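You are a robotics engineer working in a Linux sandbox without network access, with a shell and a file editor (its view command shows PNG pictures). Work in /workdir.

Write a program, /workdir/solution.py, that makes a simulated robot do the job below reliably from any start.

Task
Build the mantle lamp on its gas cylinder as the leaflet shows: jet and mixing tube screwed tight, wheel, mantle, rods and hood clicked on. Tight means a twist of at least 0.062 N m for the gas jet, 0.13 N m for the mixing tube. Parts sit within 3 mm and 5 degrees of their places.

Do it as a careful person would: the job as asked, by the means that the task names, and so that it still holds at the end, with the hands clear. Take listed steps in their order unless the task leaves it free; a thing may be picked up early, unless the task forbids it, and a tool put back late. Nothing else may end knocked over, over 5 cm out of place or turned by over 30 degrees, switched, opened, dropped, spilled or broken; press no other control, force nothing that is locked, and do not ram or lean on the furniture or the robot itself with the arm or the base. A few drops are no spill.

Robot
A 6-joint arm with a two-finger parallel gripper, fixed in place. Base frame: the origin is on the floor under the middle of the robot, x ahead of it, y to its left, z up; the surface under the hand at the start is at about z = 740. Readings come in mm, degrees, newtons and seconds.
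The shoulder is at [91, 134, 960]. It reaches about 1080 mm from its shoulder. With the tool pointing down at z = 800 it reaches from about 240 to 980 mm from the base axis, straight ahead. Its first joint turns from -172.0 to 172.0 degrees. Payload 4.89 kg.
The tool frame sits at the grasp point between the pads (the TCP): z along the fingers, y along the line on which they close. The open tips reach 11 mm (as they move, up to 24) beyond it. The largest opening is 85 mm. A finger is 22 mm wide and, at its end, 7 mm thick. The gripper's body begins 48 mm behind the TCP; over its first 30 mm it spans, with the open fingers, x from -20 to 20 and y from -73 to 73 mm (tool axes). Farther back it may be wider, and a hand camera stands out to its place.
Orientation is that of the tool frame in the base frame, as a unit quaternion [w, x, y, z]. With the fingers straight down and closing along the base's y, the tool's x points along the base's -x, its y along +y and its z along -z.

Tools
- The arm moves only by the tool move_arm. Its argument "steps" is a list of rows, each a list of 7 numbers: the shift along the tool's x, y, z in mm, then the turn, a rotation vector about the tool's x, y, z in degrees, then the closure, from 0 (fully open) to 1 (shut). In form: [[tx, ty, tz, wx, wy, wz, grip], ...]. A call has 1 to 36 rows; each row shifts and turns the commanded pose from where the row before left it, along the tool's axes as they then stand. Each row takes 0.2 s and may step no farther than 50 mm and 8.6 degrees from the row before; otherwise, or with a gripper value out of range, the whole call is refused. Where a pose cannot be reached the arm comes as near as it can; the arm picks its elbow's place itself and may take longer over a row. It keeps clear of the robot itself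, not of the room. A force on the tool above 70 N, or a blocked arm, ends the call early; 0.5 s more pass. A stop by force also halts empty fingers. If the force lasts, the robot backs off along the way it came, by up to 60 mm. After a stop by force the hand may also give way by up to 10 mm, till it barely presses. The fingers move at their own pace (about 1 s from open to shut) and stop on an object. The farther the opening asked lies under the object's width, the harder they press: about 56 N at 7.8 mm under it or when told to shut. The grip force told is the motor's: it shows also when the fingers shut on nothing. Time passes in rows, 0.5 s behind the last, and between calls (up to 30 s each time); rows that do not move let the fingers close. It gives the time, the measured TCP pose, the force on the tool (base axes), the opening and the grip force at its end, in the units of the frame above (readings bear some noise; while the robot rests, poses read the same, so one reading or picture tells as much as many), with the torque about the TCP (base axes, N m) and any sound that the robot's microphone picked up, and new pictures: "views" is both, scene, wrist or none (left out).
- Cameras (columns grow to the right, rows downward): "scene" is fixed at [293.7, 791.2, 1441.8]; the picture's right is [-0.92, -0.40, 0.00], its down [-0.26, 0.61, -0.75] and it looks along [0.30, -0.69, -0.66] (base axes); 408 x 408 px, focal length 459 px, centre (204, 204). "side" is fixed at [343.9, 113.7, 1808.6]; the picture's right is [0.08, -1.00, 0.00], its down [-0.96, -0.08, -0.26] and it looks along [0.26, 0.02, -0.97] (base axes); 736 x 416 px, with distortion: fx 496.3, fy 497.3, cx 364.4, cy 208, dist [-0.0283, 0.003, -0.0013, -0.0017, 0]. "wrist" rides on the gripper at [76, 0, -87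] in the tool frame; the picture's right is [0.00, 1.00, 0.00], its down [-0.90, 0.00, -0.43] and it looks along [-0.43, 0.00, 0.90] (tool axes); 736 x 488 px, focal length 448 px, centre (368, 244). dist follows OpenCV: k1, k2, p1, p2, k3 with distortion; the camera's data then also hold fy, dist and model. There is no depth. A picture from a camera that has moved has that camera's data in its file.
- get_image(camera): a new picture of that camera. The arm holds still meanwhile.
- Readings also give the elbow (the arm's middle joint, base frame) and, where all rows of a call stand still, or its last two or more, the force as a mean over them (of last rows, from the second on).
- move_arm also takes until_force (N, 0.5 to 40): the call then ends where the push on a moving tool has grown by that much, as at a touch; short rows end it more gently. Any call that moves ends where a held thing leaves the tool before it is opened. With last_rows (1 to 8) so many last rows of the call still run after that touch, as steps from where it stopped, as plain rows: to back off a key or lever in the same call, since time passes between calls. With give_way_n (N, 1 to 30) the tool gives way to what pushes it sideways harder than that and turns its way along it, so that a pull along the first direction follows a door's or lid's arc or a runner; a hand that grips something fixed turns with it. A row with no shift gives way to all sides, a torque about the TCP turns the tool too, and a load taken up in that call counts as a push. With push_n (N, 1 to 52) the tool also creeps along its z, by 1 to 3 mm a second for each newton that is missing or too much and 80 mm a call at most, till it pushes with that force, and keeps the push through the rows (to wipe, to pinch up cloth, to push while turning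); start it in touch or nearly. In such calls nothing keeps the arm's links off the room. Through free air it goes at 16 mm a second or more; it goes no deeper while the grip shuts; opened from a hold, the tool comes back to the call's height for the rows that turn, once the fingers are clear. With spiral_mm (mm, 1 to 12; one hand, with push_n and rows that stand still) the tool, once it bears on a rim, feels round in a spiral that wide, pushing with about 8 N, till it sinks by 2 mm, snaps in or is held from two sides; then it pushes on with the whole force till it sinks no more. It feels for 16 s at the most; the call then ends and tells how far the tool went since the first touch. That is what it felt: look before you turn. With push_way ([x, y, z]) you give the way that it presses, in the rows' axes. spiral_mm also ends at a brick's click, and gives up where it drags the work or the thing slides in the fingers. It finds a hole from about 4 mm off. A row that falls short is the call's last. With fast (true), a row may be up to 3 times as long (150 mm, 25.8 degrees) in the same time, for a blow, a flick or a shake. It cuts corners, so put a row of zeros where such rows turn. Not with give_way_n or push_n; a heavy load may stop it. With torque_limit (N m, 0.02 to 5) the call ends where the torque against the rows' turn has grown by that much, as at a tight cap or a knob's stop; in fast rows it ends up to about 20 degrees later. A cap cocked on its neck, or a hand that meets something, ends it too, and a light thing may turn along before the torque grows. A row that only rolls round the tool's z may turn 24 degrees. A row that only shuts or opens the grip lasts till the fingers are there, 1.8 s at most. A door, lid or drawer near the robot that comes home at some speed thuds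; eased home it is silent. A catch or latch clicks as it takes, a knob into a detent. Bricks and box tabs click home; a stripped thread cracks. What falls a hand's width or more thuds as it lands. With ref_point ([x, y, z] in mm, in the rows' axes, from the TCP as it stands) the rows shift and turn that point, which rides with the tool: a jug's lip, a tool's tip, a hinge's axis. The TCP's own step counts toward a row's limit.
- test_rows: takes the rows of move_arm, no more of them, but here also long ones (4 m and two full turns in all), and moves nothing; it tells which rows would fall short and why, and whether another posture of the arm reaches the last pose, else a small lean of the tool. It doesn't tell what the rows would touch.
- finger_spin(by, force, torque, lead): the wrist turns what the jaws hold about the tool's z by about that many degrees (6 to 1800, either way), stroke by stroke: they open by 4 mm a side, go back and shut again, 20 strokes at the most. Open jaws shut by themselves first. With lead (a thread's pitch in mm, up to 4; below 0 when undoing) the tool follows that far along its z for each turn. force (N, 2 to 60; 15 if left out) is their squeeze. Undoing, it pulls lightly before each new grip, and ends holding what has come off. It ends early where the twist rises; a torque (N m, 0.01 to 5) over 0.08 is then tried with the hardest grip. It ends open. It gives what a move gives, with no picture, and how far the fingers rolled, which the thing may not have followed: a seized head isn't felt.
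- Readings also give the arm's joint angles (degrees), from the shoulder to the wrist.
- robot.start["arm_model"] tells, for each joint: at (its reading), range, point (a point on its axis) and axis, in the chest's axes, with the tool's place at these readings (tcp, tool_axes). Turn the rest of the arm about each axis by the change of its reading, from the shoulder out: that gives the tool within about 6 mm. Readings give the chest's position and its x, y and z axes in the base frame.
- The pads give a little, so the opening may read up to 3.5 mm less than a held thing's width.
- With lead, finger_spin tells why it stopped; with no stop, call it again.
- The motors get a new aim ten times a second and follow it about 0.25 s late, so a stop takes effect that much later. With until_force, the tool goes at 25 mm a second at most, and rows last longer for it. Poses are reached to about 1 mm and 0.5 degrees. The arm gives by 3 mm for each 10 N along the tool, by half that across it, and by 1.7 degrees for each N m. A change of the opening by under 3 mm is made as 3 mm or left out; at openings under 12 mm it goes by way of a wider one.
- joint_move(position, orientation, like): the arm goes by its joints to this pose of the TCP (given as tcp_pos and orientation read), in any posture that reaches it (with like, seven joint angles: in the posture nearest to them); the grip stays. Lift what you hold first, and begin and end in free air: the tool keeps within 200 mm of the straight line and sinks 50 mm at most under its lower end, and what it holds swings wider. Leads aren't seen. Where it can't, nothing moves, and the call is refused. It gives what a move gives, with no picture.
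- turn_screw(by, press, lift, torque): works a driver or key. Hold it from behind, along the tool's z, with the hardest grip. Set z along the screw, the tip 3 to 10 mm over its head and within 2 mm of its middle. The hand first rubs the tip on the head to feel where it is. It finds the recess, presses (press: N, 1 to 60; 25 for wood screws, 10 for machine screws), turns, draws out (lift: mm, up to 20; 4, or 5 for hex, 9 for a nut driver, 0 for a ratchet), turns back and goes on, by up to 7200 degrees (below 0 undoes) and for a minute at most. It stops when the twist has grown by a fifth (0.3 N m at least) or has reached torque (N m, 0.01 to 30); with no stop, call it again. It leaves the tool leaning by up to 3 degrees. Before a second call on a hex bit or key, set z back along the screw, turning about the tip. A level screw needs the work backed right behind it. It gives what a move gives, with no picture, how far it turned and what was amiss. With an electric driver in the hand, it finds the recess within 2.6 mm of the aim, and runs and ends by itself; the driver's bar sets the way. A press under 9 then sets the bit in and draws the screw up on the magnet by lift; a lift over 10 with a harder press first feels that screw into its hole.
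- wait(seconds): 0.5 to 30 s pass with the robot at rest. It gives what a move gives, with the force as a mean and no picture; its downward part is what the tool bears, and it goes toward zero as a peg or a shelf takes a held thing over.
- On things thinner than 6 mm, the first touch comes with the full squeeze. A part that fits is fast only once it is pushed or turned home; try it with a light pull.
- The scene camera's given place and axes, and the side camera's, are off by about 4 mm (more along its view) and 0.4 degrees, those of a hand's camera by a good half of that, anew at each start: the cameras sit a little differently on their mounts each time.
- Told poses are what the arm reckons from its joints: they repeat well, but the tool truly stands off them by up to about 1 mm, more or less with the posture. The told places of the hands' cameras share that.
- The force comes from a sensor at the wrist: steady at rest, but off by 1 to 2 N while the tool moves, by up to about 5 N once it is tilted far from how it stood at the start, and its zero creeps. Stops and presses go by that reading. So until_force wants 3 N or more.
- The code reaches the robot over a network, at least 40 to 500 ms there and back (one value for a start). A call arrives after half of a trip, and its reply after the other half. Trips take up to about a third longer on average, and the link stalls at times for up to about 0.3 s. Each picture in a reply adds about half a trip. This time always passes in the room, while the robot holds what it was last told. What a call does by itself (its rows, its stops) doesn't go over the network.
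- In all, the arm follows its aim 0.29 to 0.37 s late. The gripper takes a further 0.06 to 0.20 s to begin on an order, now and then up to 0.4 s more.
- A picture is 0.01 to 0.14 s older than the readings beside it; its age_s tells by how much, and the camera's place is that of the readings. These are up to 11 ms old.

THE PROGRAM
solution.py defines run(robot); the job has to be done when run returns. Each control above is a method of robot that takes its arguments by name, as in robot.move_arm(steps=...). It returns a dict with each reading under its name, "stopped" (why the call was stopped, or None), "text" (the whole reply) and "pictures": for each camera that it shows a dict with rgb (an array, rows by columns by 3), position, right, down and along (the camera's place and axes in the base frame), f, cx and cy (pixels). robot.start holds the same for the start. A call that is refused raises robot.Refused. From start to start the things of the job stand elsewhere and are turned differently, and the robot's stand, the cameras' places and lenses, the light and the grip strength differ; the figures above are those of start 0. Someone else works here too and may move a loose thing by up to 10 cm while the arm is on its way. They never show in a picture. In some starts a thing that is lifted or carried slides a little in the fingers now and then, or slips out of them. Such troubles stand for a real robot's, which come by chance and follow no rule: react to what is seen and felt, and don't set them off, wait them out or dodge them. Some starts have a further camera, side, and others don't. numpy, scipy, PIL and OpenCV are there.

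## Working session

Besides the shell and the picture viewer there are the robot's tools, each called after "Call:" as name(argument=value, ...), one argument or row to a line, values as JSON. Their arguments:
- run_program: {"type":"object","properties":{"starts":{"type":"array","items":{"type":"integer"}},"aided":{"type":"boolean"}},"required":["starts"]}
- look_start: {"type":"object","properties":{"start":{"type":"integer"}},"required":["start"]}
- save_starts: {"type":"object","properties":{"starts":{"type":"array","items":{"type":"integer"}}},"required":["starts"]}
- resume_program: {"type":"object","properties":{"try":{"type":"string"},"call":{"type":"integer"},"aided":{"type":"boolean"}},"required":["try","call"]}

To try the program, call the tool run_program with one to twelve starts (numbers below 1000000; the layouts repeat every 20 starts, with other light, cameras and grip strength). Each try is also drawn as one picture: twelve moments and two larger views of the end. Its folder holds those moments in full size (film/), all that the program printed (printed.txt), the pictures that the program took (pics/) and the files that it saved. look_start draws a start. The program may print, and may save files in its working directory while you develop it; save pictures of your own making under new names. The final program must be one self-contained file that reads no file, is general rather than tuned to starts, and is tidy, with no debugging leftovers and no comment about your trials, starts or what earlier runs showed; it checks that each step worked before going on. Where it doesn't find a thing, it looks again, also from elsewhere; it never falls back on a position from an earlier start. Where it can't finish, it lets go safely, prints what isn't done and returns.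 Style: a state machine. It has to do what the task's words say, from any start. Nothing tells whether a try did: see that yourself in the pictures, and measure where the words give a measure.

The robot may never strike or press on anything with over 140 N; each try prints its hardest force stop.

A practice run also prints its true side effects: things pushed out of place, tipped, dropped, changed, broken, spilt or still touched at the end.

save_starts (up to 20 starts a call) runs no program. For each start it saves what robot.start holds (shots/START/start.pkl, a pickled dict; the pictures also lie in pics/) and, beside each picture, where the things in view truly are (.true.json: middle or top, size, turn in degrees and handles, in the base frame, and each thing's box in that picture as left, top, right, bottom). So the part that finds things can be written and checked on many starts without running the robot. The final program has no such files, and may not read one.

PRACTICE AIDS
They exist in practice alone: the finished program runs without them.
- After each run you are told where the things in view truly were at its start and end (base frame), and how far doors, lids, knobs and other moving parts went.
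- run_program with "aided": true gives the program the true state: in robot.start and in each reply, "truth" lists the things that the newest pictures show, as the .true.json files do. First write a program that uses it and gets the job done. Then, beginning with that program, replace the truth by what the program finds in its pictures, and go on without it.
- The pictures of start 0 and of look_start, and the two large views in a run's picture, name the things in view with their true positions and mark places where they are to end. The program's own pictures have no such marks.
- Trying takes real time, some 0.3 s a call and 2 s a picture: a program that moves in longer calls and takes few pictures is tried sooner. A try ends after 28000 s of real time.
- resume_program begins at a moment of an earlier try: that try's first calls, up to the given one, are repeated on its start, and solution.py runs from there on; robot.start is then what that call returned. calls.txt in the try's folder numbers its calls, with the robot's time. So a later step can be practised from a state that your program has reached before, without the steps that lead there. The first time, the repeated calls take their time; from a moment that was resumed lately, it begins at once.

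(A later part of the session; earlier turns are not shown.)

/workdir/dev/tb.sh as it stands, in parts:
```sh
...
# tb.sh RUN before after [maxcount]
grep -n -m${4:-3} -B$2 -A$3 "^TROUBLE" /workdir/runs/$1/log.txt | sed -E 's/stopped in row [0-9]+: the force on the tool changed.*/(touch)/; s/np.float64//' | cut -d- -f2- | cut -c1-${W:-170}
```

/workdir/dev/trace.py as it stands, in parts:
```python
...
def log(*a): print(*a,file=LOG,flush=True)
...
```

Call:
run_program(
  starts=[15,10,0,2,5,6,7,8,9,13],
  aided=true,
)

```text
start 15: the program ran to its end; ended at 1228 s after 442 calls; force stops 0; side effects: none; picture: runs/025_start15/film.png
truly, at the start (base frame, mm): lamp dish middle [800.0, 441.0, 758.0], turned -112.0 degrees; spacer ring middle [645.0, 310.0, 756.0], turned -90.0 degrees; air sleeve middle [603.0, 211.0, 757.0], turned 163.0 degrees; lamp glass middle [636.0, 77.0, 799.0], turned -70.0 degrees; valve wheel middle [639.0, 380.0, 765.0], turned -90.0 degrees; gas jet middle [555.0, 228.0, 745.0], turned 150.0 degrees; mixing tube middle [657.0, 183.0, 763.0], turned -10.0 degrees; lamp mantle middle [616.0, -60.0, 764.0], turned 172.0 degrees; guard rod middle [665.0, 570.0, 799.0], turned -90.0 degrees; guard rod middle [665.0, 530.0, 799.0], turned -90.0 degrees; guard rod middle [665.0, 490.0, 799.0], turned -90.0 degrees; guard rod middle [665.0, 450.0, 799.0], turned -90.0 degrees; lamp hood middle [826.0, -58.0, 771.0], turned -136.0 degrees; gas cylinder middle [789.0, 270.0, 826.0], turned -90.0 degrees
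truly, at the end (base frame, mm): lamp dish middle [790.0, 270.0, 880.0], turned 180.0 degrees; spacer ring middle [791.0, 271.0, 885.0], turned -115.0 degrees; air sleeve middle [790.0, 270.0, 910.0], turned 146.0 degrees; lamp glass middle [790.0, 270.0, 925.0], turned -68.0 degrees; valve wheel middle [709.0, 271.0, 861.0], turned 90.0 degrees; gas jet middle [790.0, 271.0, 903.0], turned 30.0 degrees; mixing tube middle [790.0, 271.0, 912.0], turned 151.0 degrees; lamp mantle middle [790.0, 271.0, 948.0], turned 149.0 degrees; guard rod middle [825.0, 235.0, 925.0], turned -135.0 degrees; guard rod middle [754.0, 235.0, 925.0], turned -150.0 degrees; guard rod middle [755.0, 306.0, 925.0], turned 89.0 degrees; guard rod middle [825.0, 306.0, 925.0], turned -150.0 degrees; lamp hood middle [790.0, 270.0, 986.0], turned -111.0 degrees; gas cylinder middle [789.0, 271.0, 826.0], turned -90.0 degrees; mantle lamp board middle [735.0, 270.0, 758.0], turned -90.0 degrees
drop wheel; wheel: the part slipped out of the fingers
drop ring; ring: the part slipped out of the fingers
drop tube; tube: the part slipped out of the fingers
drop sleeve; sleeve: the part slipped out of the fingers
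drop rod 1; rod 1: the part slipped out of the fingers
drop hood; hood: the part slipped out of the fingers
t 1228.1 calls 442 left 0

start 10: the program ran to its end; ended at 1084 s after 381 calls; force stops 0; side effects: none; picture: runs/025_start10/film.png
truly, at the start (base frame, mm): lamp dish middle [660.0, 441.0, 758.0], turned 179.0 degrees; spacer ring middle [545.0, 210.0, 756.0], turned -90.0 degrees; air sleeve middle [473.0, 139.0, 757.0], turned -104.0 degrees; lamp glass middle [629.0, -11.0, 799.0], turned -1.0 degrees; valve wheel middle [539.0, 280.0, 765.0], turned -90.0 degrees; gas jet middle [459.0, 33.0, 749.0], turned -120.0 degrees; mixing tube middle [552.0, 90.0, 763.0], turned -64.0 degrees; lamp mantle middle [559.0, -196.0, 764.0], turned -104.0 degrees; guard rod middle [565.0, 470.0, 799.0], turned -90.0 degrees; guard rod middle [565.0, 430.0, 799.0], turned -90.0 degrees; guard rod middle [565.0, 390.0, 799.0], turned -90.0 degrees; guard rod middle [565.0, 350.0, 799.0], turned -90.0 degrees; lamp hood middle [739.0, -193.0, 771.0], turned 82.0 degrees; gas cylinder middle [689.0, 170.0, 826.0], turned -90.0 degrees; mantle lamp board middle [635.0, 170.0, 758.0], turned -90.0 degrees
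truly, at the end (base frame, mm): lamp dish middle [690.0, 171.0, 880.0], turned 90.0 degrees; spacer ring middle [689.0, 170.0, 885.0], turned -92.0 degrees; air sleeve middle [690.0, 170.0, 910.0], turned -135.0 degrees; lamp glass middle [690.0, 170.0, 925.0], turned -22.0 degrees; valve wheel middle [609.0, 170.0, 861.0], turned -90.0 degrees; mixing tube middle [690.0, 170.0, 912.0], turned 178.0 degrees; lamp mantle middle [690.0, 170.0, 948.0], turned 30.0 degrees; guard rod middle [725.0, 135.0, 925.0], turned -135.0 degrees; guard rod middle [655.0, 135.0, 925.0], turned -150.0 degrees; guard rod middle [654.0, 206.0, 925.0], turned -180.0 degrees; guard rod middle [725.0, 206.0, 925.0], turned -149.0 degrees; lamp hood middle [690.0, 171.0, 986.0], turned 111.0 degrees; gas cylinder middle [689.0, 170.0, 826.0], turned -90.0 degrees; mantle lamp board middle [635.0, 170.0, 758.0], turned -90.0 degrees
drop dish; dish: the part slipped out of the fingers
drop sleeve; sleeve: the part slipped out of the fingers
drop mantle; mantle: the part slipped out of the fingers
drop glass; glass: the part slipped out of the fingers
t 1083.7 calls 381 left 0

start 0: the program ran to its end; ended at 1159 s after 367 calls; force stops 0; side effects: none; picture: runs/025_start0/film.png
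truly, at the start (base frame, mm): lamp dish middle [654.0, 443.0, 758.0], turned -82.0 degrees; spacer ring middle [559.0, 209.0, 756.0], turned 46.0 degrees; air sleeve middle [620.0, 11.0, 757.0], turned -18.0 degrees; lamp glass middle [712.0, 23.0, 799.0], turned 158.0 degrees; valve wheel middle [539.0, 280.0, 765.0], turned -90.0 degrees; gas jet middle [620.0, 305.0, 756.0], turned 81.0 degrees; mixing tube middle [546.0, 142.0, 763.0], turned -161.0 degrees; lamp mantle middle [504.0, -123.0, 765.0], turned 109.0 degrees; guard rod middle [565.0, 470.0, 799.0], turned -90.0 degrees; guard rod middle [565.0, 430.0, 799.0], turned -90.0 degrees; guard rod middle [565.0, 390.0, 799.0], turned -90.0 degrees; guard rod middle [565.0, 350.0, 799.0], turned -90.0 degrees; lamp hood middle [646.0, -228.0, 767.0], turned 90.0 degrees; gas cylinder middle [689.0, 170.0, 826.0], turned -90.0 degrees; mantle lamp board middle [635.0, 170.0, 758.0], turned -90.0 degrees
truly, at the end (base frame, mm): lamp dish middle [690.0, 170.0, 880.0], turned 91.0 degrees; spacer ring middle [689.0, 170.0, 885.0], turned 93.0 degrees; air sleeve middle [690.0, 170.0, 910.0], turned -6.0 degrees; lamp glass middle [712.0, 23.0, 799.0], turned 158.0 degrees; valve wheel middle [609.0, 170.0, 861.0], turned -90.0 degrees; gas jet middle [690.0, 170.0, 903.0], turned 64.0 degrees; mixing tube middle [690.0, 170.0, 912.0], turned 143.0 degrees; lamp mantle middle [690.0, 170.0, 948.0], turned -177.0 degrees; guard rod middle [565.0, 470.0, 799.0], turned -90.0 degrees; guard rod middle [730.0, 205.0, 926.0], turned 40.0 degrees; guard rod middle [726.0, 135.0, 925.0], turned -165.0 degrees; guard rod middle [655.0, 134.0, 925.0], turned -148.0 degrees; lamp hood middle [646.0, -228.0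, 767.0], turned 90.0 degrees; gas cylinder middle [689.0, 170.0, 826.0], turned -90.0 degrees; mantle lamp board middle [635.0, 170.0, 758.0], turned -90.0 degrees
drop mantle; mantle: the part slipped out of the fingers
drop rod 0; rod 0: the part slipped out of the fingers
drop rod 1; rod 1: the part slipped out of the fingers
drop rod 2; rod 2: the part slipped out of the fingers
rod 2: the fingers did not close on the part as they should
rod 2: the part is no longer where it was
rod 2: the part was not found
rod 2: the part slipped out of the fingers
rod 2: the part is no longer where it was
rod 2: the part was not found
rod 2: the part is no longer where it was
rod 2: the part was not found
rod 2: the part was not found
Not done: rod 2, rod 3, glass, hood
t 1159.2 calls 367 left 4

start 2: the program ran to its end; ended at 1232 s after 371 calls; force stops 0; side effects: none; picture: runs/025_start2/film.png
truly, at the start (base frame, mm): lamp dish middle [684.0, 553.0, 758.0], turned 135.0 degrees; spacer ring middle [545.0, 310.0, 756.0], turned -90.0 degrees; air sleeve middle [455.0, 231.0, 752.0], turned 106.0 degrees; lamp glass middle [512.0, 85.0, 799.0], turned -34.0 degrees; valve wheel middle [539.0, 380.0, 765.0], turned -90.0 degrees; gas jet middle [469.0, 465.0, 756.0], turned 40.0 degrees; mixing tube middle [570.0, 201.0, 763.0], turned -62.0 degrees; lamp mantle middle [574.0, -47.0, 765.0], turned -113.0 degrees; guard rod middle [565.0, 570.0, 799.0], turned -90.0 degrees; guard rod middle [565.0, 530.0, 799.0], turned -90.0 degrees; guard rod middle [565.0, 490.0, 799.0], turned -90.0 degrees; guard rod middle [565.0, 450.0, 799.0], turned -90.0 degrees; lamp hood middle [706.0, -118.0, 769.0], turned -157.0 degrees
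truly, at the end (base frame, mm): lamp dish middle [690.0, 270.0, 880.0], turned 90.0 degrees; spacer ring middle [690.0, 270.0, 885.0], turned -101.0 degrees; air sleeve middle [689.0, 270.0, 910.0], turned 127.0 degrees; lamp glass middle [512.0, 85.0, 799.0], turned -34.0 degrees; valve wheel middle [609.0, 270.0, 861.0], turned 90.0 degrees; gas jet middle [690.0, 270.0, 903.0], turned -120.0 degrees; mixing tube middle [690.0, 270.0, 912.0], turned 134.0 degrees; lamp mantle middle [690.0, 270.0, 948.0], turned 142.0 degrees; guard rod middle [565.0, 570.0, 799.0], turned -90.0 degrees; guard rod middle [565.0, 530.0, 799.0], turned -90.0 degrees; guard rod middle [604.0, 363.0, 755.0], turned -171.0 degrees; guard rod middle [726.0, 305.0, 925.0], turned -149.0 degrees; lamp hood middle [706.0, -119.0, 769.0], turned -157.0 degrees; gas cylinder middle [689.0, 270.0, 826.0], turned -90.0 degrees; mantle lamp board middle [635.0, 270.0, 758.0], turned -90.0 degrees
drop wheel; wheel: the part slipped out of the fingers
drop ring; ring: the part slipped out of the fingers
drop mantle; mantle: the part slipped out of the fingers
drop rod 0; rod 0: the part slipped out of the fingers
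drop rod 1; rod 1: the part slipped out of the fingers
rod 1: the part is no longer where it was
rod 1: the part was not found
rod 1: the part was not found
rod 1: the part was not found
rod 1: the part is no longer where it was
rod 1: the part was not found
rod 1: the part was not found
rod 1: the part was not found
rod 1: the part was not found
rod 1: there is no room to take the part
rod 1: the part is no longer where it was
Not done: rod 1, rod 2, rod 3, glass, hood
t 1232.4 calls 371 left 5

start 5: the program ran to its end; ended at 2275 s after 727 calls; force stops 0; side effects: none; picture: runs/025_start5/film.png
truly, at the start (base frame, mm): lamp dish middle [773.0, 279.0, 758.0], turned 58.0 degrees; spacer ring middle [651.0, 58.0, 756.0], turned -34.0 degrees; air sleeve middle [580.0, 111.0, 757.0], turned -37.0 degrees; lamp glass middle [709.0, -85.0, 799.0], turned -129.0 degrees; valve wheel middle [639.0, 180.0, 765.0], turned -90.0 degrees; gas jet middle [556.0, 219.0, 745.0], turned -136.0 degrees; mixing tube middle [682.0, -1.0, 763.0], turned -63.0 degrees; lamp mantle middle [598.0, -209.0, 765.0], turned -77.0 degrees; guard rod middle [665.0, 370.0, 799.0], turned -90.0 degrees; guard rod middle [665.0, 330.0, 799.0], turned -90.0 degrees; guard rod middle [665.0, 290.0, 799.0], turned -90.0 degrees; guard rod middle [665.0, 250.0, 799.0], turned -90.0 degrees; lamp hood middle [735.0, -281.0, 771.0], turned -174.0 degrees
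truly, at the end (base frame, mm): lamp dish middle [790.0, 70.0, 880.0], turned 90.0 degrees; spacer ring middle [790.0, 70.0, 885.0], turned -18.0 degrees; air sleeve middle [790.0, 71.0, 910.0], turned -31.0 degrees; lamp glass middle [709.0, -85.0, 799.0], turned -129.0 degrees; valve wheel middle [709.0, 70.0, 861.0], turned 90.0 degrees; gas jet middle [790.0, 70.0, 903.0], turned 92.0 degrees; mixing tube middle [790.0, 70.0, 912.0], turned -167.0 degrees; lamp mantle middle [790.0, 70.0, 948.0], turned -164.0 degrees; guard rod middle [815.0, 350.0, 754.0], turned -150.0 degrees; guard rod middle [825.0, 34.0, 925.0], turned 161.0 degrees; guard rod middle [754.0, 35.0, 925.0], turned -149.0 degrees; guard rod middle [755.0, 106.0, 925.0], turned 165.0 degrees; lamp hood middle [735.0, -281.0, 771.0], turned -174.0 degrees; gas cylinder middle [789.0, 70.0, 826.0], turned -90.0 degrees; mantle lamp board middle [735.0, 70.0, 758.0], turned -90.0 degrees
drop wheel; wheel: the part slipped out of the fingers
ring: the fingers did not close on the part as they should
drop ring; ring: the part slipped out of the fingers
drop jet; jet: the part slipped out of the fingers
tube: the part slipped out of the fingers
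drop rod 0; rod 0: the part slipped out of the fingers
rod 0: the fingers did not close on the part as they should
rod 0: the fingers met something on their way in
rod 0: the part slipped out of the fingers
drop rod 2; rod 2: the part slipped out of the fingers
rod 2: the part is no longer where it was
rod 2: the part was not found
rod 2: the fingers did not close on the part as they should
drop rod 3; rod 3: the part slipped out of the fingers
Not done: rod 3, glass, hood
t 2275.0 calls 727 left 3

start 6: the program ran to its end; ended at 642 s after 221 calls; force stops 0; side effects: ml jet on the floor; picture: runs/025_start6/film.png
truly, at the start (base frame, mm): lamp dish middle [785.0, 554.0, 758.0], turned -179.0 degrees; spacer ring middle [647.0, 123.0, 756.0], turned 23.0 degrees; air sleeve middle [599.0, -18.0, 757.0], turned 148.0 degrees; lamp glass middle [795.0, 55.0, 799.0], turned -90.0 degrees; valve wheel middle [639.0, 330.0, 765.0], turned -90.0 degrees; gas jet middle [557.0, 302.0, 749.0], turned 86.0 degrees; mixing tube middle [670.0, 200.0, 763.0], turned -63.0 degrees; lamp mantle middle [624.0, -78.0, 765.0], turned -166.0 degrees; guard rod middle [665.0, 520.0, 799.0], turned -90.0 degrees; guard rod middle [665.0, 480.0, 799.0], turned -90.0 degrees; guard rod middle [665.0, 440.0, 799.0], turned -90.0 degrees; guard rod middle [665.0, 400.0, 799.0], turned -90.0 degrees; lamp hood middle [774.0, -115.0, 771.0], turned -102.0 degrees; gas cylinder middle [789.0, 220.0, 826.0], turned -90.0 degrees; mantle lamp board middle [735.0, 220.0, 758.0], turned -90.0 degrees
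truly, at the end (base frame, mm): lamp dish middle [790.0, 218.0, 880.0], turned -179.0 degrees; spacer ring middle [790.0, 219.0, 885.0], turned -59.0 degrees; air sleeve middle [599.0, -18.0, 757.0], turned 148.0 degrees; lamp glass middle [795.0, 55.0, 799.0], turned -90.0 degrees; valve wheel middle [709.0, 217.0, 861.0], turned 91.0 degrees; gas jet middle [-612.0, 1138.0, 5.0], turned -66.0 degrees; mixing tube middle [671.0, 200.0, 763.0], turned -63.0 degrees; lamp mantle middle [624.0, -78.0, 765.0], turned -166.0 degrees; guard rod middle [665.0, 520.0, 799.0], turned -90.0 degrees; guard rod middle [665.0, 480.0, 799.0], turned -90.0 degrees; guard rod middle [665.0, 440.0, 799.0], turned -90.0 degrees; guard rod middle [665.0, 400.0, 799.0], turned -90.0 degrees; lamp hood middle [774.0, -115.0, 771.0], turned -102.0 degrees; gas cylinder middle [789.0, 219.0, 826.0], turned -89.0 degrees; mantle lamp board middle [735.0, 220.0, 758.0], turned -90.0 degrees
drop wheel; wheel: the part slipped out of the fingers
dish: the part slipped out of the fingers
dish: the part is no longer where it was
drop ring; ring: the part slipped out of the fingers
drop jet; jet: the part slipped out of the fingers
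jet: the part is no longer where it was
jet: the part was not found
jet: the part was not found
jet: the part was not found
jet: the part was not found
jet: the part was not found
jet: the part was not found
jet: the part was not found
jet: the part was not found
jet: the part was not found
jet: the part was not found
jet: the part was not found
jet: the part was not found
Not done: jet, tube, sleeve, mantle, rod 0, rod 1, rod 2, rod 3, glass, hood
t 641.4 calls 221 left 10

start 7: the program ran to its end; ended at 370 s after 101 calls; force stops 0; side effects: ml knob on the floor; picture: runs/025_start7/film.png
truly, at the start (base frame, mm): lamp dish middle [632.0, 358.0, 758.0], turned 144.0 degrees; spacer ring middle [511.0, 21.0, 756.0], turned 173.0 degrees; air sleeve middle [463.0, -8.0, 757.0], turned 111.0 degrees; lamp glass middle [645.0, -45.0, 799.0], turned -90.0 degrees; valve wheel middle [489.0, 230.0, 765.0], turned -90.0 degrees; gas jet middle [445.0, 31.0, 756.0], turned 112.0 degrees; mixing tube middle [502.0, 165.0, 763.0], turned 88.0 degrees; lamp mantle middle [449.0, -178.0, 765.0], turned 48.0 degrees; guard rod middle [515.0, 420.0, 799.0], turned -90.0 degrees; guard rod middle [515.0, 380.0, 799.0], turned -90.0 degrees; guard rod middle [515.0, 340.0, 799.0], turned -90.0 degrees; guard rod middle [515.0, 300.0, 799.0], turned -90.0 degrees; lamp hood middle [622.0, -239.0, 771.0], turned -104.0 degrees; gas cylinder middle [639.0, 120.0, 826.0], turned -90.0 degrees; mantle lamp board middle [585.0, 120.0, 758.0], turned -90.0 degrees; mantle lamp leaflet middle [929.0, 47.0, 873.0], turned -94.0 degrees
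truly, at the end (base frame, mm): lamp dish middle [632.0, 358.0, 758.0], turned 144.0 degrees; spacer ring middle [511.0, 21.0, 756.0], turned 173.0 degrees; air sleeve middle [463.0, -8.0, 757.0], turned 111.0 degrees; lamp glass middle [645.0, -45.0, 799.0], turned -90.0 degrees; valve wheel middle [246.0, 12.0, 14.0], turned -58.0 degrees; gas jet middle [445.0, 31.0, 756.0], turned 112.0 degrees; mixing tube middle [503.0, 167.0, 763.0], turned 83.0 degrees; lamp mantle middle [449.0, -178.0, 765.0], turned 48.0 degrees; guard rod middle [515.0, 420.0, 799.0], turned -90.0 degrees; guard rod middle [515.0, 380.0, 799.0], turned -90.0 degrees; guard rod middle [515.0, 340.0, 799.0], turned -90.0 degrees; guard rod middle [515.0, 300.0, 799.0], turned -90.0 degrees; lamp hood middle [622.0, -239.0, 771.0], turned -104.0 degrees; gas cylinder middle [639.0, 120.0, 826.0], turned -90.0 degrees; mantle lamp board middle [585.0, 120.0, 758.0], turned -90.0 degrees
drop wheel; wheel: the part slipped out of the fingers
wheel: the part is no longer where it was
wheel: the part was not found
wheel: the part was not found
wheel: the part was not found
wheel: the part was not found
wheel: the part was not found
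wheel: the part was not found
wheel: the part was not found
wheel: the part was not found
wheel: the part was not found
wheel: the part was not found
wheel: the part was not found
wheel: the part was not found
Not done: wheel, dish, ring, jet, tube, sleeve, mantle, rod 0, rod 1, rod 2, rod 3, glass, hood
t 369.5 calls 101 left 13

start 8: the program ran to its end; ended at 1193 s after 418 calls; force stops 0; side effects: ml globe was dropped, not set down; ml mixer was dropped, not set down; ml hood was dropped, not set down; picture: runs/025_start8/film.png
truly, at the start (base frame, mm): lamp dish middle [747.0, 516.0, 758.0], turned 176.0 degrees; spacer ring middle [644.0, 120.0, 756.0], turned 133.0 degrees; air sleeve middle [588.0, 59.0, 757.0], turned 135.0 degrees; lamp glass middle [783.0, 67.0, 799.0], turned 61.0 degrees; valve wheel middle [639.0, 330.0, 765.0], turned -90.0 degrees; gas jet middle [635.0, 31.0, 756.0], turned -69.0 degrees; mixing tube middle [683.0, 282.0, 763.0], turned 2.0 degrees; lamp mantle middle [628.0, -56.0, 765.0], turned -33.0 degrees; guard rod middle [665.0, 520.0, 799.0], turned -90.0 degrees; guard rod middle [665.0, 480.0, 799.0], turned -90.0 degrees; guard rod middle [665.0, 440.0, 799.0], turned -90.0 degrees; guard rod middle [665.0, 400.0, 799.0], turned -90.0 degrees; lamp hood middle [828.0, -176.0, 768.0], turned -170.0 degrees
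truly, at the end (base frame, mm): lamp dish middle [790.0, 220.0, 880.0], turned -1.0 degrees; spacer ring middle [791.0, 220.0, 885.0], turned -160.0 degrees; air sleeve middle [790.0, 220.0, 910.0], turned 132.0 degrees; lamp glass middle [790.0, 220.0, 925.0], turned 13.0 degrees; valve wheel middle [710.0, 222.0, 861.0], turned -91.0 degrees; gas jet middle [791.0, 220.0, 903.0], turned 106.0 degrees; mixing tube middle [791.0, 220.0, 912.0], turned -176.0 degrees; lamp mantle middle [791.0, 220.0, 948.0], turned -91.0 degrees; guard rod middle [754.0, 185.0, 925.0], turned -105.0 degrees; guard rod middle [755.0, 256.0, 925.0], turned 180.0 degrees; guard rod middle [826.0, 255.0, 925.0], turned -150.0 degrees; guard rod middle [825.0, 184.0, 925.0], turned -159.0 degrees; lamp hood middle [790.0, 220.0, 986.0], turned -128.0 degrees; gas cylinder middle [790.0, 220.0, 826.0], turned -91.0 degrees; mantle lamp board middle [735.0, 220.0, 758.0], turned -90.0 degrees
drop jet; jet: the part slipped out of the fingers
jet: the fingers did not close on the part as they should
drop tube; tube: the part slipped out of the fingers
drop sleeve; sleeve: the part slipped out of the fingers
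drop rod 0; rod 0: the part slipped out of the fingers
drop glass; glass: the part slipped out of the fingers
drop hood; hood: the part slipped out of the fingers
t 1192.7 calls 418 left 0

start 9: the program ran to its end; ended at 1266 s after 396 calls; force stops 0; side effects: none; picture: runs/025_start9/film.png
truly, at the start (base frame, mm): lamp dish middle [812.0, 413.0, 758.0], turned -77.0 degrees; spacer ring middle [645.0, 160.0, 756.0], turned -90.0 degrees; air sleeve middle [574.0, 36.0, 757.0], turned 32.0 degrees; lamp glass middle [807.0, -67.0, 799.0], turned 0.0 degrees; valve wheel middle [639.0, 230.0, 765.0], turned -90.0 degrees; gas jet middle [554.0, -91.0, 745.0], turned 115.0 degrees; mixing tube middle [644.0, 54.0, 763.0], turned -72.0 degrees; lamp mantle middle [594.0, -173.0, 765.0], turned -4.0 degrees; guard rod middle [665.0, 420.0, 799.0], turned -90.0 degrees; guard rod middle [665.0, 380.0, 799.0], turned -90.0 degrees; guard rod middle [665.0, 340.0, 799.0], turned -90.0 degrees; guard rod middle [665.0, 300.0, 799.0], turned -90.0 degrees; lamp hood middle [826.0, -221.0, 771.0], turned 95.0 degrees
truly, at the end (base frame, mm): lamp dish middle [790.0, 121.0, 880.0], turned -90.0 degrees; spacer ring middle [790.0, 120.0, 885.0], turned -106.0 degrees; air sleeve middle [790.0, 121.0, 910.0], turned 46.0 degrees; lamp glass middle [807.0, -67.0, 799.0], turned 0.0 degrees; valve wheel middle [709.0, 120.0, 861.0], turned -153.0 degrees; gas jet middle [790.0, 120.0, 903.0], turned 92.0 degrees; mixing tube middle [790.0, 120.0, 912.0], turned 169.0 degrees; lamp mantle middle [790.0, 120.0, 948.0], turned -60.0 degrees; guard rod middle [665.0, 420.0, 799.0], turned -90.0 degrees; guard rod middle [664.0, 397.0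, 817.0], turned -87.0 degrees; guard rod middle [755.0, 156.0, 925.0], turned -164.0 degrees; guard rod middle [826.0, 156.0, 925.0], turned -150.0 degrees; lamp hood middle [826.0, -221.0, 771.0], turned 95.0 degrees; gas cylinder middle [789.0, 120.0, 826.0], turned -90.0 degrees; mantle lamp board middle [735.0, 120.0, 758.0], turned -90.0 degrees
drop wheel; wheel: the part slipped out of the fingers
dish: the part slipped out of the fingers
drop tube; tube: the part slipped out of the fingers
drop mantle; mantle: the part slipped out of the fingers
drop rod 2; rod 2: the part slipped out of the fingers
rod 2: the part is no longer where it was
rod 2: the part is no longer where it was
rod 2: the part was not found
rod 2: the part was not found
rod 2: the part is no longer where it was
rod 2: the part was not found
rod 2: the part was not found
rod 2: the part was not found
rod 2: the part was not found
rod 2: the part was not found
Not done: rod 2, rod 3, glass, hood
t 1266.1 calls 396 left 4

start 13: the program ran to its end; ended at 718 s after 215 calls; force stops 0; side effects: none; picture: runs/025_start13/film.png
truly, at the start (base frame, mm): lamp dish middle [636.0, 463.0, 758.0], turned 116.0 degrees; spacer ring middle [512.0, 326.0, 756.0], turned 151.0 degrees; air sleeve middle [473.0, 101.0, 757.0], turned 14.0 degrees; lamp glass middle [645.0, 105.0, 799.0], turned -90.0 degrees; valve wheel middle [489.0, 380.0, 765.0], turned -90.0 degrees; gas jet middle [571.0, 126.0, 756.0], turned -52.0 degrees; mixing tube middle [522.0, 180.0, 763.0], turned -72.0 degrees; lamp mantle middle [727.0, -36.0, 764.0], turned 165.0 degrees; guard rod middle [515.0, 570.0, 799.0], turned -90.0 degrees; guard rod middle [515.0, 530.0, 799.0], turned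 -90.0 degrees; guard rod middle [515.0, 490.0, 799.0], turned -90.0 degrees; guard rod middle [515.0, 450.0, 799.0], turned -90.0 degrees; lamp hood middle [621.0, -82.0, 771.0], turned 165.0 degrees
truly, at the end (base frame, mm): lamp dish middle [640.0, 271.0, 880.0], turned 90.0 degrees; spacer ring middle [640.0, 270.0, 885.0], turned 176.0 degrees; air sleeve middle [473.0, 101.0, 757.0], turned 14.0 degrees; lamp glass middle [645.0, 105.0, 799.0], turned -90.0 degrees; valve wheel middle [559.0, 270.0, 861.0], turned -90.0 degrees; gas jet middle [640.0, 270.0, 903.0], turned -150.0 degrees; mixing tube middle [516.0, 157.0, 768.0], turned -2.0 degrees; lamp mantle middle [727.0, -36.0, 764.0], turned 165.0 degrees; guard rod middle [515.0, 570.0, 799.0], turned -90.0 degrees; guard rod middle [515.0, 530.0, 799.0], turned -90.0 degrees; guard rod middle [515.0, 490.0, 799.0], turned -90.0 degrees; guard rod middle [515.0, 450.0, 799.0], turned -90.0 degrees; lamp hood middle [621.0, -82.0, 771.0], turned 165.0 degrees; gas cylinder middle [639.0, 270.0, 826.0], turned -90.0 degrees; mantle lamp board middle [585.0, 270.0, 758.0], turned -90.0 degrees
drop dish; dish: the part slipped out of the fingers
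drop jet; jet: the part slipped out of the fingers
drop tube; tube: the part slipped out of the fingers
tube: the part is no longer where it was
tube: the part is no longer where it was
tube: the part was not found
tube: the part was not found
tube: the part is no longer where it was
tube: the part was not found
tube: the part was not found
tube: the part is no longer where it was
tube: the part was not found
Not done: tube, sleeve, mantle, rod 0, rod 1, rod 2, rod 3, glass, hood
t 718.2 calls 215 left 9
```

```bash
cd /workdir && for f in runs/0{18,22,24,25}_*/log.txt; do grep -B6 "^TROUBLE the part slipped" $f | awk -v f=$f 'BEGIN{RS="--\n"} !/INJECTED/{print f; print}' ; done | grep -v "^    truth\|^$" | sed -E 's/stopped in row [0-9]+: the force on the tool changed.*/(touch)/; s/np.float64//' | cut -c1-150
```

```text
runs/022_start4/log.txt
  1458 t3019 move4  p[ 518.1 -150.1  778.4] F[ 0.9  0.5 -0.5] w19.6   stops so far: 10, the hardest at 78 N
  1459 t3021 move1  p[ 518.  -150.1  778.5] F[ 0.9  1.  -0.4] w11.6   stops so far: 10, the hardest at 78 N
  1460 t3022 move1  p[ 518.  -150.1  778.5] F[ 0.9  1.1 -0.4] w11.6 PIC  stops so far: 10, the hardest at 78 N
  1461 t3023 move4  p[ 517.7 -149.9  818.4] F[ 0.8  0.5 -0.8] w11.6   stops so far: 10, the hardest at 78 N
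  1462 t3024 move10  p[ 515.7 -151.5  891.4] F[ 1.4  1.  -0.6] w0.0  STOP stopped in row 5: the held thing left the tool; the commanded pose is now th
TROUBLE the part slipped out of the fingers
runs/022_start4/log.txt
  1803 t3750 move4  p[ 513.8 -152.1  779.2] F[ 0.9  0.4 -0.4] w19.2   stops so far: 12, the hardest at 81 N
  1804 t3751 move4  p[ 513.8 -152.   778.9] F[ 1.1  0.4 -0.2] w19.2   stops so far: 12, the hardest at 81 N
  1805 t3753 move1  p[ 513.4 -152.   780.9] F[-1.4  0.6  4.7] w10.4   stops so far: 12, the hardest at 81 N
  1806 t3754 move1  p[ 513.5 -152.   780.9] F[-0.3  1.1  4.8] w10.4 PIC  stops so far: 12, the hardest at 81 N
  1807 t3755 move4  p[ 514.  -152.3  801.2] F[ 1.   0.2 -0.9] w0.0  STOP stopped in row 3: the held thing left the tool; the commanded pose is now the
TROUBLE the part slipped out of the fingers
runs/022_start4/log.txt
  2283 t4765 move4  p[ 513.3 -151.   779.7] F[ 0.4  0.6 -0.5] w18.9   stops so far: 15, the hardest at 81 N
  2284 t4766 move1  p[ 512.8 -151.2  778.7] F[1.  0.6 0. ] w11.6   stops so far: 15, the hardest at 81 N
  2285 t4767 move1  p[ 512.8 -151.2  778.7] F[ 0.7  0.8 -0.5] w11.6 PIC  stops so far: 15, the hardest at 81 N
  2286 t4769 move4  p[ 513.2 -151.3  819.7] F[ 0.9  0.2 -1.6] w11.6   stops so far: 15, the hardest at 81 N
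  2287 t4770 move10  p[ 514.8 -150.6  891.3] F[ 0.6  0.7 -1.5] w0.0  STOP stopped in row 5: the held thing left the tool; the commanded pose is now th
TROUBLE the part slipped out of the fingers
runs/022_start6/log.txt
  208 t701 move1  p[625.2 -85.2 781.2] F[-0.5  0.4  0.8] w24.4  
  209 t702 move1  p[625.2 -85.2 781.2] F[-0.4 -0.1  1.2] w24.4 PIC 
  210 t704 move4  p[625.  -85.3 820.5] F[ 0.4  0.1 -0.2] w24.4  
SET_ON mantle (call 210) 
  211 t705 move19  p[648.5 -49.1 903.3] F[-0.5 -0.5  0.6] w0.0  STOP stopped in row 5: the held thing left the tool; the commanded pose is now the mea
TROUBLE the part slipped out of the fingers
runs/022_start9/log.txt
  40 t107 move1  p[812.4 413.3 769.7] F[ 0.  -1.2  3.4] w76.5  
  41 t108 move1  p[812.4 413.3 769.6] F[ 0.7 -0.9  2.8] w76.5 PIC 
  42 t110 move4  p[812.  412.6 808.8] F[ 0.   0.2 -0.8] w76.5  
SET_ON dish (call 42) 
  43 t112 move16  p[807.5 353.5 904.5] F[0.1 0.7 0.4] w9.0  STOP stopped in row 6: the held thing left the tool; the commanded pose is now the measure
TROUBLE the part slipped out of the fingers
runs/022_start9/log.txt
  54 t154 move4  p[810.7 412.4 768.7] F[0.3 0.1 0.2] w84.8  
  55 t155 move4  p[810.4 412.3 769.4] F[-0.3  0.6  0.4] w84.8  
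  56 t158 move1  p[810.4 412.2 769.7] F[ 0.5 -0.8  3. ] w76.5  
  57 t158 move1  p[810.4 412.2 769.7] F[ 0.2 -0.9  3.5] w76.5 PIC 
  58 t160 move4  p[810.  412.4 809.2] F[ 0.3  0.6 -0.6] w70.4  
TROUBLE the part slipped out of the fingers
runs/025_start0/log.txt
  335 t1006 move4  p[706.5 219.1 972.7] F[ 1.5  0.6 -2.7] w6.7  
  336 t1008 move12 {'until_force': 4} p[705.6 219.1 959.9] F[ 0.9 -0.3 -2.7] w6.7  STOP (touch)
    after lower h=6.0
  337 t1019 move3 {'push_n': 8, 'spiral_mm': 6} p[704.5 213.5 949. ] F[ 1.6  0.3 -2.9] w0.0  STOP stopped in row 3: the held thing left the tool; the 
    after feel h=-4.9
  338 t1021 move6  p[704.5 213.5 949. ] F[ 1.9  0.2 -2.6] w0.0  
TROUBLE the part slipped out of the fingers
runs/025_start5/log.txt
  232 t705 move12 {'until_force': 6} p[ 860.1 -119.2  779.7] F[-0.7  1.   0.4] w34.4  
  233 t707 move4  p[ 859.3 -119.7  779.5] F[-0.9  0.7  0.5] w34.4  
  234 t709 move1  p[ 859.4 -119.6  779.6] F[-1.2  1.1  0.4] w17.2  
  235 t710 move4  p[ 858.9 -119.4  819.2] F[-0.4  0.3 -0.3] w0.0  STOP stopped in row 4: the held thing left the tool; the commanded pose is now the m
  236 t713 move6  p[ 859.  -119.5  819.5] F[-0.5  0.4 -0.6] w0.0  
TROUBLE the part slipped out of the fingers
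runs/025_start5/log.txt
  402 t1303 move4  p[606.2 130.1 828.3] F[0.7 0.5 0.2] w15.5  
  403 t1306 move11 {'until_force': 6} p[613.9 146.7 777.3] F[0.2 0.1 1.3] w15.5  
  404 t1308 move1  p[613.9 146.7 777.3] F[ 0.7  0.8 -0.2] w6.7  
  405 t1310 move4  p[613.2 147.1 816.8] F[ 0.9  0.8 -0.9] w0.0  STOP stopped in row 4: the held thing left the tool; the commanded pose is now the mea
  406 t1312 move6  p[613.2 147.1 816.7] F[ 0.9  1.  -0.9] w0.0  
TROUBLE the part slipped out of the fingers
runs/025_start6/log.txt
  69 t200 move4  p[783.7 553.9 771.1] F[ 0.1 -0.4  0.2] w84.8  
  70 t202 move1  p[783.7 554.  771.6] F[0.  0.  0.4] w76.4  
  71 t204 move4  p[783.3 553.9 811.5] F[-0.1 -0.5 -1.4] w76.4  
SET_ON dish (call 71) 
  72 t207 move17  p[783.5 302.7 943. ] F[-0.5 -0.4  0.1] w6.0 PIC STOP stopped in row 11: the held thing left the tool; the commanded pose is now the 
  73 t209 move6  p[783.5 302.8 943. ] F[-0.3 -0.2  0. ] w0.0  
TROUBLE the part slipped out of the fingers
runs/025_start9/log.txt
  75 t189 move4  p[812.2 413.2 769. ] F[-0.3  0.3  0.6] w85.1  
  76 t191 move1  p[812.  412.6 769.3] F[ 0.7 -1.2  2.5] w76.5  
  77 t193 move4  p[812.5 412.6 808.7] F[-0.1  0.2 -1. ] w76.5  
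SET_ON dish (call 77) 
  78 t195 move16  p[811.  406.6 891.9] F[0.  0.6 0.3] w12.2 PIC STOP stopped in row 5: the held thing left the tool; the commanded pose is now the mea
  79 t197 move6  p[810.9 406.8 891.8] F[-0.3  0.4  0.3] w0.0  
TROUBLE the part slipped out of the fingers
```

```bash
cd /workdir && cat > dev/sumlog.sh <<'EOF'
#!/bin/bash
# sumlog.sh RUN "pattern" nlines
grep -A${3:-60} -m1 "$2" /workdir/runs/$1/log.txt | sed -E 's/stopped in row [0-9]+: the force on the tool changed.*/(touch)/; s/np.float64//; s/ tilt / t/; s/ yaw / y/; s/truth-belief/d/; s/\.0([],])/\1/g' | awk '/^  [0-9]/{ if ($0 ~ /STOP|move1 |fing/) print; next} /truth/{ if ($0!=last) print; last=$0; next} {print}' | cut -c1-${W:-130}
EOF
chmod +x dev/sumlog.sh; dev/sumlog.sh 025_start0 "INJECTED DROP rod 2" 110; echo ======; dev/sumlog.sh 025_start2 "INJECTED DROP rod 1" 50;  echo ======; dev/sumlog.sh 025_start13 "INJECTED DROP tube" 45
```

```text
    INJECTED DROP rod 2 [655.5 330.5 968.3]
TROUBLE the part slipped out of the fingers
FIND_PART rod 2 (call 278) 
    truth [565, 470, 799] t0 y-90.0 d [ 1.2 39.2 -0. ]
FIND_PART rod 2 (call 280) 
    truth [649, 321, 755] t90 y-150.0 d [ 1.2 -0.8  0. ]
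SHIFT_PART rod 2 (call 282) 
    truth [649, 321, 755] t90 y-150.0 d [ 1.3 -0.4 -0.5]
  289 t851 move1  p[646.9 325.4 783.5] F[0.6 0.3 0.5] w0.0  STOP stopped in row 1: the held thing left the tool; the commanded pos
  290 t852 move1  p[646.9 325.4 783.6] F[ 0.5  0.3 -0.2] w0.0  
  291 t853 move1  p[646.9 325.4 783.5] F[ 0.1  0.2 -0.9] w15.9  
TROUBLE the fingers did not close on the part as they should
FIND_PART rod 2 (call 292) 
    truth [644, 318, 754] t90 y30.0 d [-3.7 -3.4 -1.5]
SHIFT_PART rod 2 (call 294) 
    truth [644, 318, 754] t90 y30.0 d [ 1.1 -1.   0. ]
  298 t883 move1  p[642.7 318.7 776.3] F[-0.6  0.  -1. ] w6.7  
  304 t897 move17 {'until_force': 3} p[714.6 450.  776.8] F[-0.6  0.2 -0.6] w6.7  STOP (touch)
  305 t898 move1  p[714.6 450.  776.8] F[-0.6  0.2 -0.4] w6.7  
  306 t900 move1  p[714.6 449.9 776.8] F[-0.8  0.1 -1. ] w20.0  
FIND_PART rod 2 (call 307) 
    truth [716, 449, 754] t90 y120.0 d [ 1.2 -1.  -0.8]
TROUBLE the part is no longer where it was
FIND_PART rod 2 (call 309) 
SURVEY rod 2 (call 309) 
TROUBLE the part was not found
FIND_PART rod 2 (call 315) 
SURVEY rod 2 (call 315) 
FIND_PART rod 2 (call 321) 
    truth [716, 449, 754] t90 y120.0 d [ 0.5 -0.7 -0.5]
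PICK rod 2 (call 323) (78, array([-0.8, -0.5,  0.2]), (8.2))
    truth [716, 449, 754] t90 y120.0 d [ 1.  -1.3 -0.1]
  330 t992 move1  p[740.  464.1 776.6] F[-0.8 -0.5  2.1] w6.7  
SET_ON rod 2 (call 331) 
    truth [725, 206, 944] t0 y18.0 d [-0.4 -0.7  0.2]
  336 t1008 move12 {'until_force': 4} p[705.6 219.1 959.9] F[ 0.9 -0.3 -2.7] w6.7  STOP (touch)
    after lower h=6.0
  337 t1019 move3 {'push_n': 8, 'spiral_mm': 6} p[704.5 213.5 949. ] F[ 1.6  0.3 -2.9] w0.0  STOP stopped in row 3: the held thing
    after feel h=-4.9
TROUBLE the part slipped out of the fingers
FIND_PART rod 2 (call 338) 
    truth [565, 470, 799] t0 y-90.0 d [-150.3   20.5   45.2]
TROUBLE the part is no longer where it was
FIND_PART rod 2 (call 340) 
SURVEY rod 2 (call 340) 
TROUBLE the part was not found
======
    INJECTED DROP rod 1 [605.5 395.6 971.8]
TROUBLE the part slipped out of the fingers
FIND_PART rod 1 (call 308) 
    truth [565, 530, 799] t0 y-90.0 d [-0.3 39.7 -0.4]
TROUBLE the part is no longer where it was
FIND_PART rod 1 (call 310) 
SURVEY rod 1 (call 310) 
TROUBLE the part was not found
FIND_PART rod 1 (call 316) 
SURVEY rod 1 (call 316) 
TROUBLE the part was not found
FIND_PART rod 1 (call 322) 
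SURVEY rod 1 (call 322) 
TROUBLE the part was not found
FIND_PART rod 1 (call 328) 
SURVEY rod 1 (call 328) 
FIND_PART rod 1 (call 334) 
    truth [604, 363, 755] t90 y-171.0 d [159.4 489.9 -26. ]
TROUBLE the part is no longer where it was
FIND_PART rod 1 (call 336) 
======
    INJECTED DROP tube [576.3 208.9 970.8]
TROUBLE the part slipped out of the fingers
FIND_PART tube (call 152) 
    truth [516, 157, 768] t116 y-2.0 d [ -6.5 -24.2   5.5]
TROUBLE the part is no longer where it was
FIND_PART tube (call 154) 
SURVEY tube (call 154) 
FIND_PART tube (call 160) 
    truth [516, 157, 768] t116 y-2.0 d [-1.1  1.6  5. ]
TROUBLE the part is no longer where it was
FIND_PART tube (call 162) 
SURVEY tube (call 162) 
TROUBLE the part was not found
FIND_PART tube (call 168) 
SURVEY tube (call 168) 
TROUBLE the part was not found
FIND_PART tube (call 174) 
SURVEY tube (call 174) 
```

```bash
cd /workdir && dev/sumlog.sh 025_start5 "INJECTED DROP rod 0" 200 | head -70; echo ======; dev/sumlog.sh 025_start5 "INJECTED DROP rod 3" 90; echo =====;  dev/sumlog.sh 025_start9 "INJECTED DROP rod 2" 24
```

```text
    INJECTED DROP rod 0 [710.2 169.  974.6]
TROUBLE the part slipped out of the fingers
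FIND_PART rod 0 (call 317) 
    truth [665, 290, 799] t0 y-90.0 d [-0.4 40.1  0.4]
FIND_PART rod 0 (call 319) 
    truth [684, 135, 755] t90 y-5.0 d [-0.5 -0.6  0.9]
SHIFT_PART rod 0 (call 321) 
    truth [684, 135, 755] t90 y-5.0 d [-0.1 -0.   0.7]
  326 t1059 move1  p[685.6 145.4 777.5] F[-1.3  1.   0.1] w6.7  
  329 t1068 move17 {'until_force': 3} p[616.7 120.3 777.4] F[-0.8  1.2  1.3] w6.7  STOP (touch)
  330 t1070 move1  p[616.6 120.3 777.5] F[-1.1  1.2  0.5] w6.7  
  331 t1071 move1  p[616.6 120.3 777.5] F[-1.   1.1  0.5] w19.9  
FIND_PART rod 0 (call 332) 
    truth [616, 111, 754] t90 y-5.0 d [ 0.1  0.9 -0.2]
SHIFT_PART rod 0 (call 334) 
    truth [616, 111, 754] t90 y-5.0 d [ 0.1 -1.5  3. ]
  341 t1108 move1  p[615.3 110.9 775.3] F[0.5 0.8 0. ] w6.7  
  344 t1117 move17 {'until_force': 3} p[615.7 150.1 775. ] F[1.  1.4 1. ] w6.7  STOP (touch)
  345 t1118 move1  p[615.6 150.1 775. ] F[0.4 1.4 0.3] w6.7  
  346 t1120 move1  p[615.6 150.1 774.9] F[0.6 1.2 0.4] w19.9  
FIND_PART rod 0 (call 347) 
    truth [616, 150, 754] t90 y-5.0 d [ 0.3 -0.1  3.9]
SHIFT_PART rod 0 (call 349) 
    truth [616, 150, 754] t90 y-5.0 d [-0.3 -1.   4.2]
  353 t1150 move1  p[616.8 151.6 774.9] F[0.7 0.8 4.1] w6.7  
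  354 t1151 move1  p[616.7 151.7 774.9] F[0.  1.1 0.7] w6.7  
  355 t1153 move1  p[616.7 151.7 775.1] F[-0.1  1.   0.3] w47.2  
TROUBLE the fingers did not close on the part as they should
FIND_PART rod 0 (call 356) 
    truth [616, 150, 754] t90 y-24.0 d [-0.3 -1.   4.2]
SHIFT_PART rod 0 (call 358) 
    truth [616, 150, 754] t90 y-24.0 d [ 0.  -0.6  1.6]
  362 t1181 move11 {'until_force': 6} p[617.4 154.1 777.2] F[-0.8  1.2  1.2] w15.5  STOP (touch)
TROUBLE the fingers met something on their way in
FIND_PART rod 0 (call 363) 
SHIFT_PART rod 0 (call 365) 
    truth [616, 150, 754] t90 y-24.0 d [ 0.6 -0.4  1.5]
  372 t1214 move1  p[615.7 147.8 777.4] F[1.9 0.7 4.3] w6.7  
  378 t1228 move17 {'until_force': 3} p[614.3 147.4 777.1] F[1.  0.8 0.7] w6.7  STOP (touch)
  379 t1230 move1  p[614.3 147.4 777.1] F[0.8 0.8 0.6] w6.7  
  380 t1231 move1  p[614.2 147.4 777.1] F[0.5 0.8 0.3] w19.9  
FIND_PART rod 0 (call 381) 
    truth [615, 149, 754] t90 y-24.0 d [-0.6 -1.1  0.9]
SHIFT_PART rod 0 (call 383) 
    truth [615, 149, 754] t90 y-24.0 d [ 0.4 -0.8  1.3]
  389 t1263 move1  p[614.6 147.1 777.2] F[ 0.8  0.9 -0.2] w6.7  
  395 t1277 move17 {'until_force': 3} p[613.8 146.9 777.3] F[1.  1.1 0.7] w6.7  STOP (touch)
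  396 t1278 move1  p[613.8 146.9 777.3] F[0.9 1.  0.1] w6.7  
  397 t1280 move1  p[613.8 146.9 777.3] F[0.6 1.  0.3] w19.9  
FIND_PART rod 0 (call 398) 
    truth [614, 149, 754] t90 y-24.0 d [-1.2 -1.3  0.1]
SHIFT_PART rod 0 (call 400) 
    truth [614, 149, 754] t90 y-24.0 d [ 0.2 -0.4  1.5]
  404 t1308 move1  p[613.9 146.7 777.3] F[ 0.7  0.8 -0.2] w6.7  
  405 t1310 move4  p[613.2 147.1 816.8] F[ 0.9  0.8 -0.9] w0.0  STOP stopped in row 4: the held thing left the tool; the commanded
TROUBLE the part slipped out of the fingers
FIND_PART rod 0 (call 406) 
    truth [614, 149, 755] t90 y-24.0 d [-1.5 -1.1  1.1]
PICK rod 0 (call 408) (78, array([0.4, 0.9, 0.2]), (7.1))
  410 t1329 move1  p[598.1 111.2 831.5] F[-0.1  0.8  0. ] w19.5 PIC 
    truth [614, 149, 755] t90 y-24.0 d [-0.5  0.6  0.8]
  413 t1336 move1  p[602.6 122.7 776.9] F[ 0.9  1.  -0.2] w6.7  
SET_ON rod 0 (call 414) 
    truth [755, 106, 945] t0 y165.0 d [ 0.3 -0.2  0.8]
  419 t1353 move12 {'until_force': 4} p[732.1 105.7 953.3] F[ 2.1 -1.5 -4.2] w6.7  STOP (touch)
    after lower h=-0.6
    after press h=-0.6
  420 t1354 move1  p[732.1 105.7 953.3] F[ 2.  -1.6 -3.8] w6.7  
  421 t1356 move1  p[731.5 106.8 954.2] F[ 1.3  0.8 -2.8] w19.9  
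CHECK rod 0 (call 422) 
======
    INJECTED DROP rod 3 [733.3 278.7 963.7]
TROUBLE the part slipped out of the fingers
FIND_PART rod 3 (call 541) 
    truth [722, 282, 755] t90 y-150.0 d [ 56.8 -87.9 -43.9]
FIND_PART rod 3 (call 543) 
    truth [722, 282, 755] t90 y-150.0 d [0.3 0.6 0.7]
SHIFT_PART rod 3 (call 545) 
    truth [722, 282, 755] t90 y-150.0 d [0.4 0.5 1.6]
  554 t1750 move1  p[721.4 281.3 775.7] F[-0.2  0.7 -0.1] w6.7  
  557 t1759 move17 {'until_force': 3} p[815.4 350.5 775.6] F[ 0.5 -0.2  0.6] w6.7  STOP (touch)
  558 t1760 move1  p[815.4 350.5 775.6] F[0.1 0.  0.3] w6.7  
  559 t1761 move1  p[815.4 350.5 775.6] F[0.  0.1 0.5] w19.9  
FIND_PART rod 3 (call 560) 
    truth [817, 351, 755] t90 y-150.0 d [1.4 0.9 1.5]
SHIFT_PART rod 3 (call 562) 
    truth [817, 351, 755] t90 y-150.0 d [ 0.1 -0.4  1. ]
  566 t1788 move1  p[817.  350.7 776.5] F[0.1 0.2 0.4] w6.7  
  569 t1797 move17 {'until_force': 3} p[815.6 349.5 776.2] F[0.3 0.8 0.7] w6.7  STOP (touch)
  570 t1798 move1  p[815.6 349.5 776.2] F[0.4 0.5 0.2] w6.7  
  571 t1799 move1  p[815.6 349.5 776.2] F[0.1 0.6 0.3] w19.9  
FIND_PART rod 3 (call 572) 
    truth [815, 350, 754] t90 y-150.0 d [-0.4  0.3 -0.1]
SHIFT_PART rod 3 (call 574) 
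    truth [815, 350, 754] t90 y-150.0 d [ 0.3  0.3 -0.1]
  579 t1828 move1  p[815.1 349.3 776.6] F[-0.2  0.3  0.2] w6.7  
  585 t1842 move17 {'until_force': 3} p[815.  350.4 776.8] F[0.  0.5 0.4] w6.7  STOP (touch)
  586 t1843 move1  p[815.  350.4 776.8] F[-0.1  0.6  0.1] w6.7  
  587 t1844 move1  p[815.  350.4 776.9] F[0.2 0.7 0.2] w19.9  
FIND_PART rod 3 (call 588) 
    truth [815, 351, 754] t90 y-150.0 d [ 0.1  0.3 -0.5]
SHIFT_PART rod 3 (call 590) 
    truth [815, 351, 754] t90 y-150.0 d [ 0.3  0.2 -0.2]
  595 t1873 move1  p[814.8 350.8 776.4] F[0.1 0.3 0.5] w6.7  
  598 t1882 move17 {'until_force': 3} p[815.5 349.9 776.1] F[-0.1  0.5  0.9] w6.7  STOP (touch)
  599 t1883 move1  p[815.5 349.9 776.1] F[0.  0.  0.7] w6.7  
  600 t1884 move1  p[815.5 349.9 776.1] F[-0.2  0.2  0.4] w19.9  
FIND_PART rod 3 (call 601) 
    truth [815, 350, 754] t90 y-150.0 d [-0.5  0.2  0. ]
=====
    INJECTED DROP rod 2 [ 664.2  378.8 1020.2]
TROUBLE the part slipped out of the fingers
FIND_PART rod 2 (call 333) 
    truth [664, 397, 817] t22 y-87.0 d [-0.8 17.3 18.2]
FIND_PART rod 2 (call 335) 
    truth [665, 420, 799] t0 y-90.0 d [-15.2 -27.7  45.1]
TROUBLE the part is no longer where it was
FIND_PART rod 2 (call 337) 
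SURVEY rod 2 (call 337) 
FIND_PART rod 2 (call 343) 
    truth [664, 397, 817] t22 y-87.0 d [-0.3 16.5 18. ]
```

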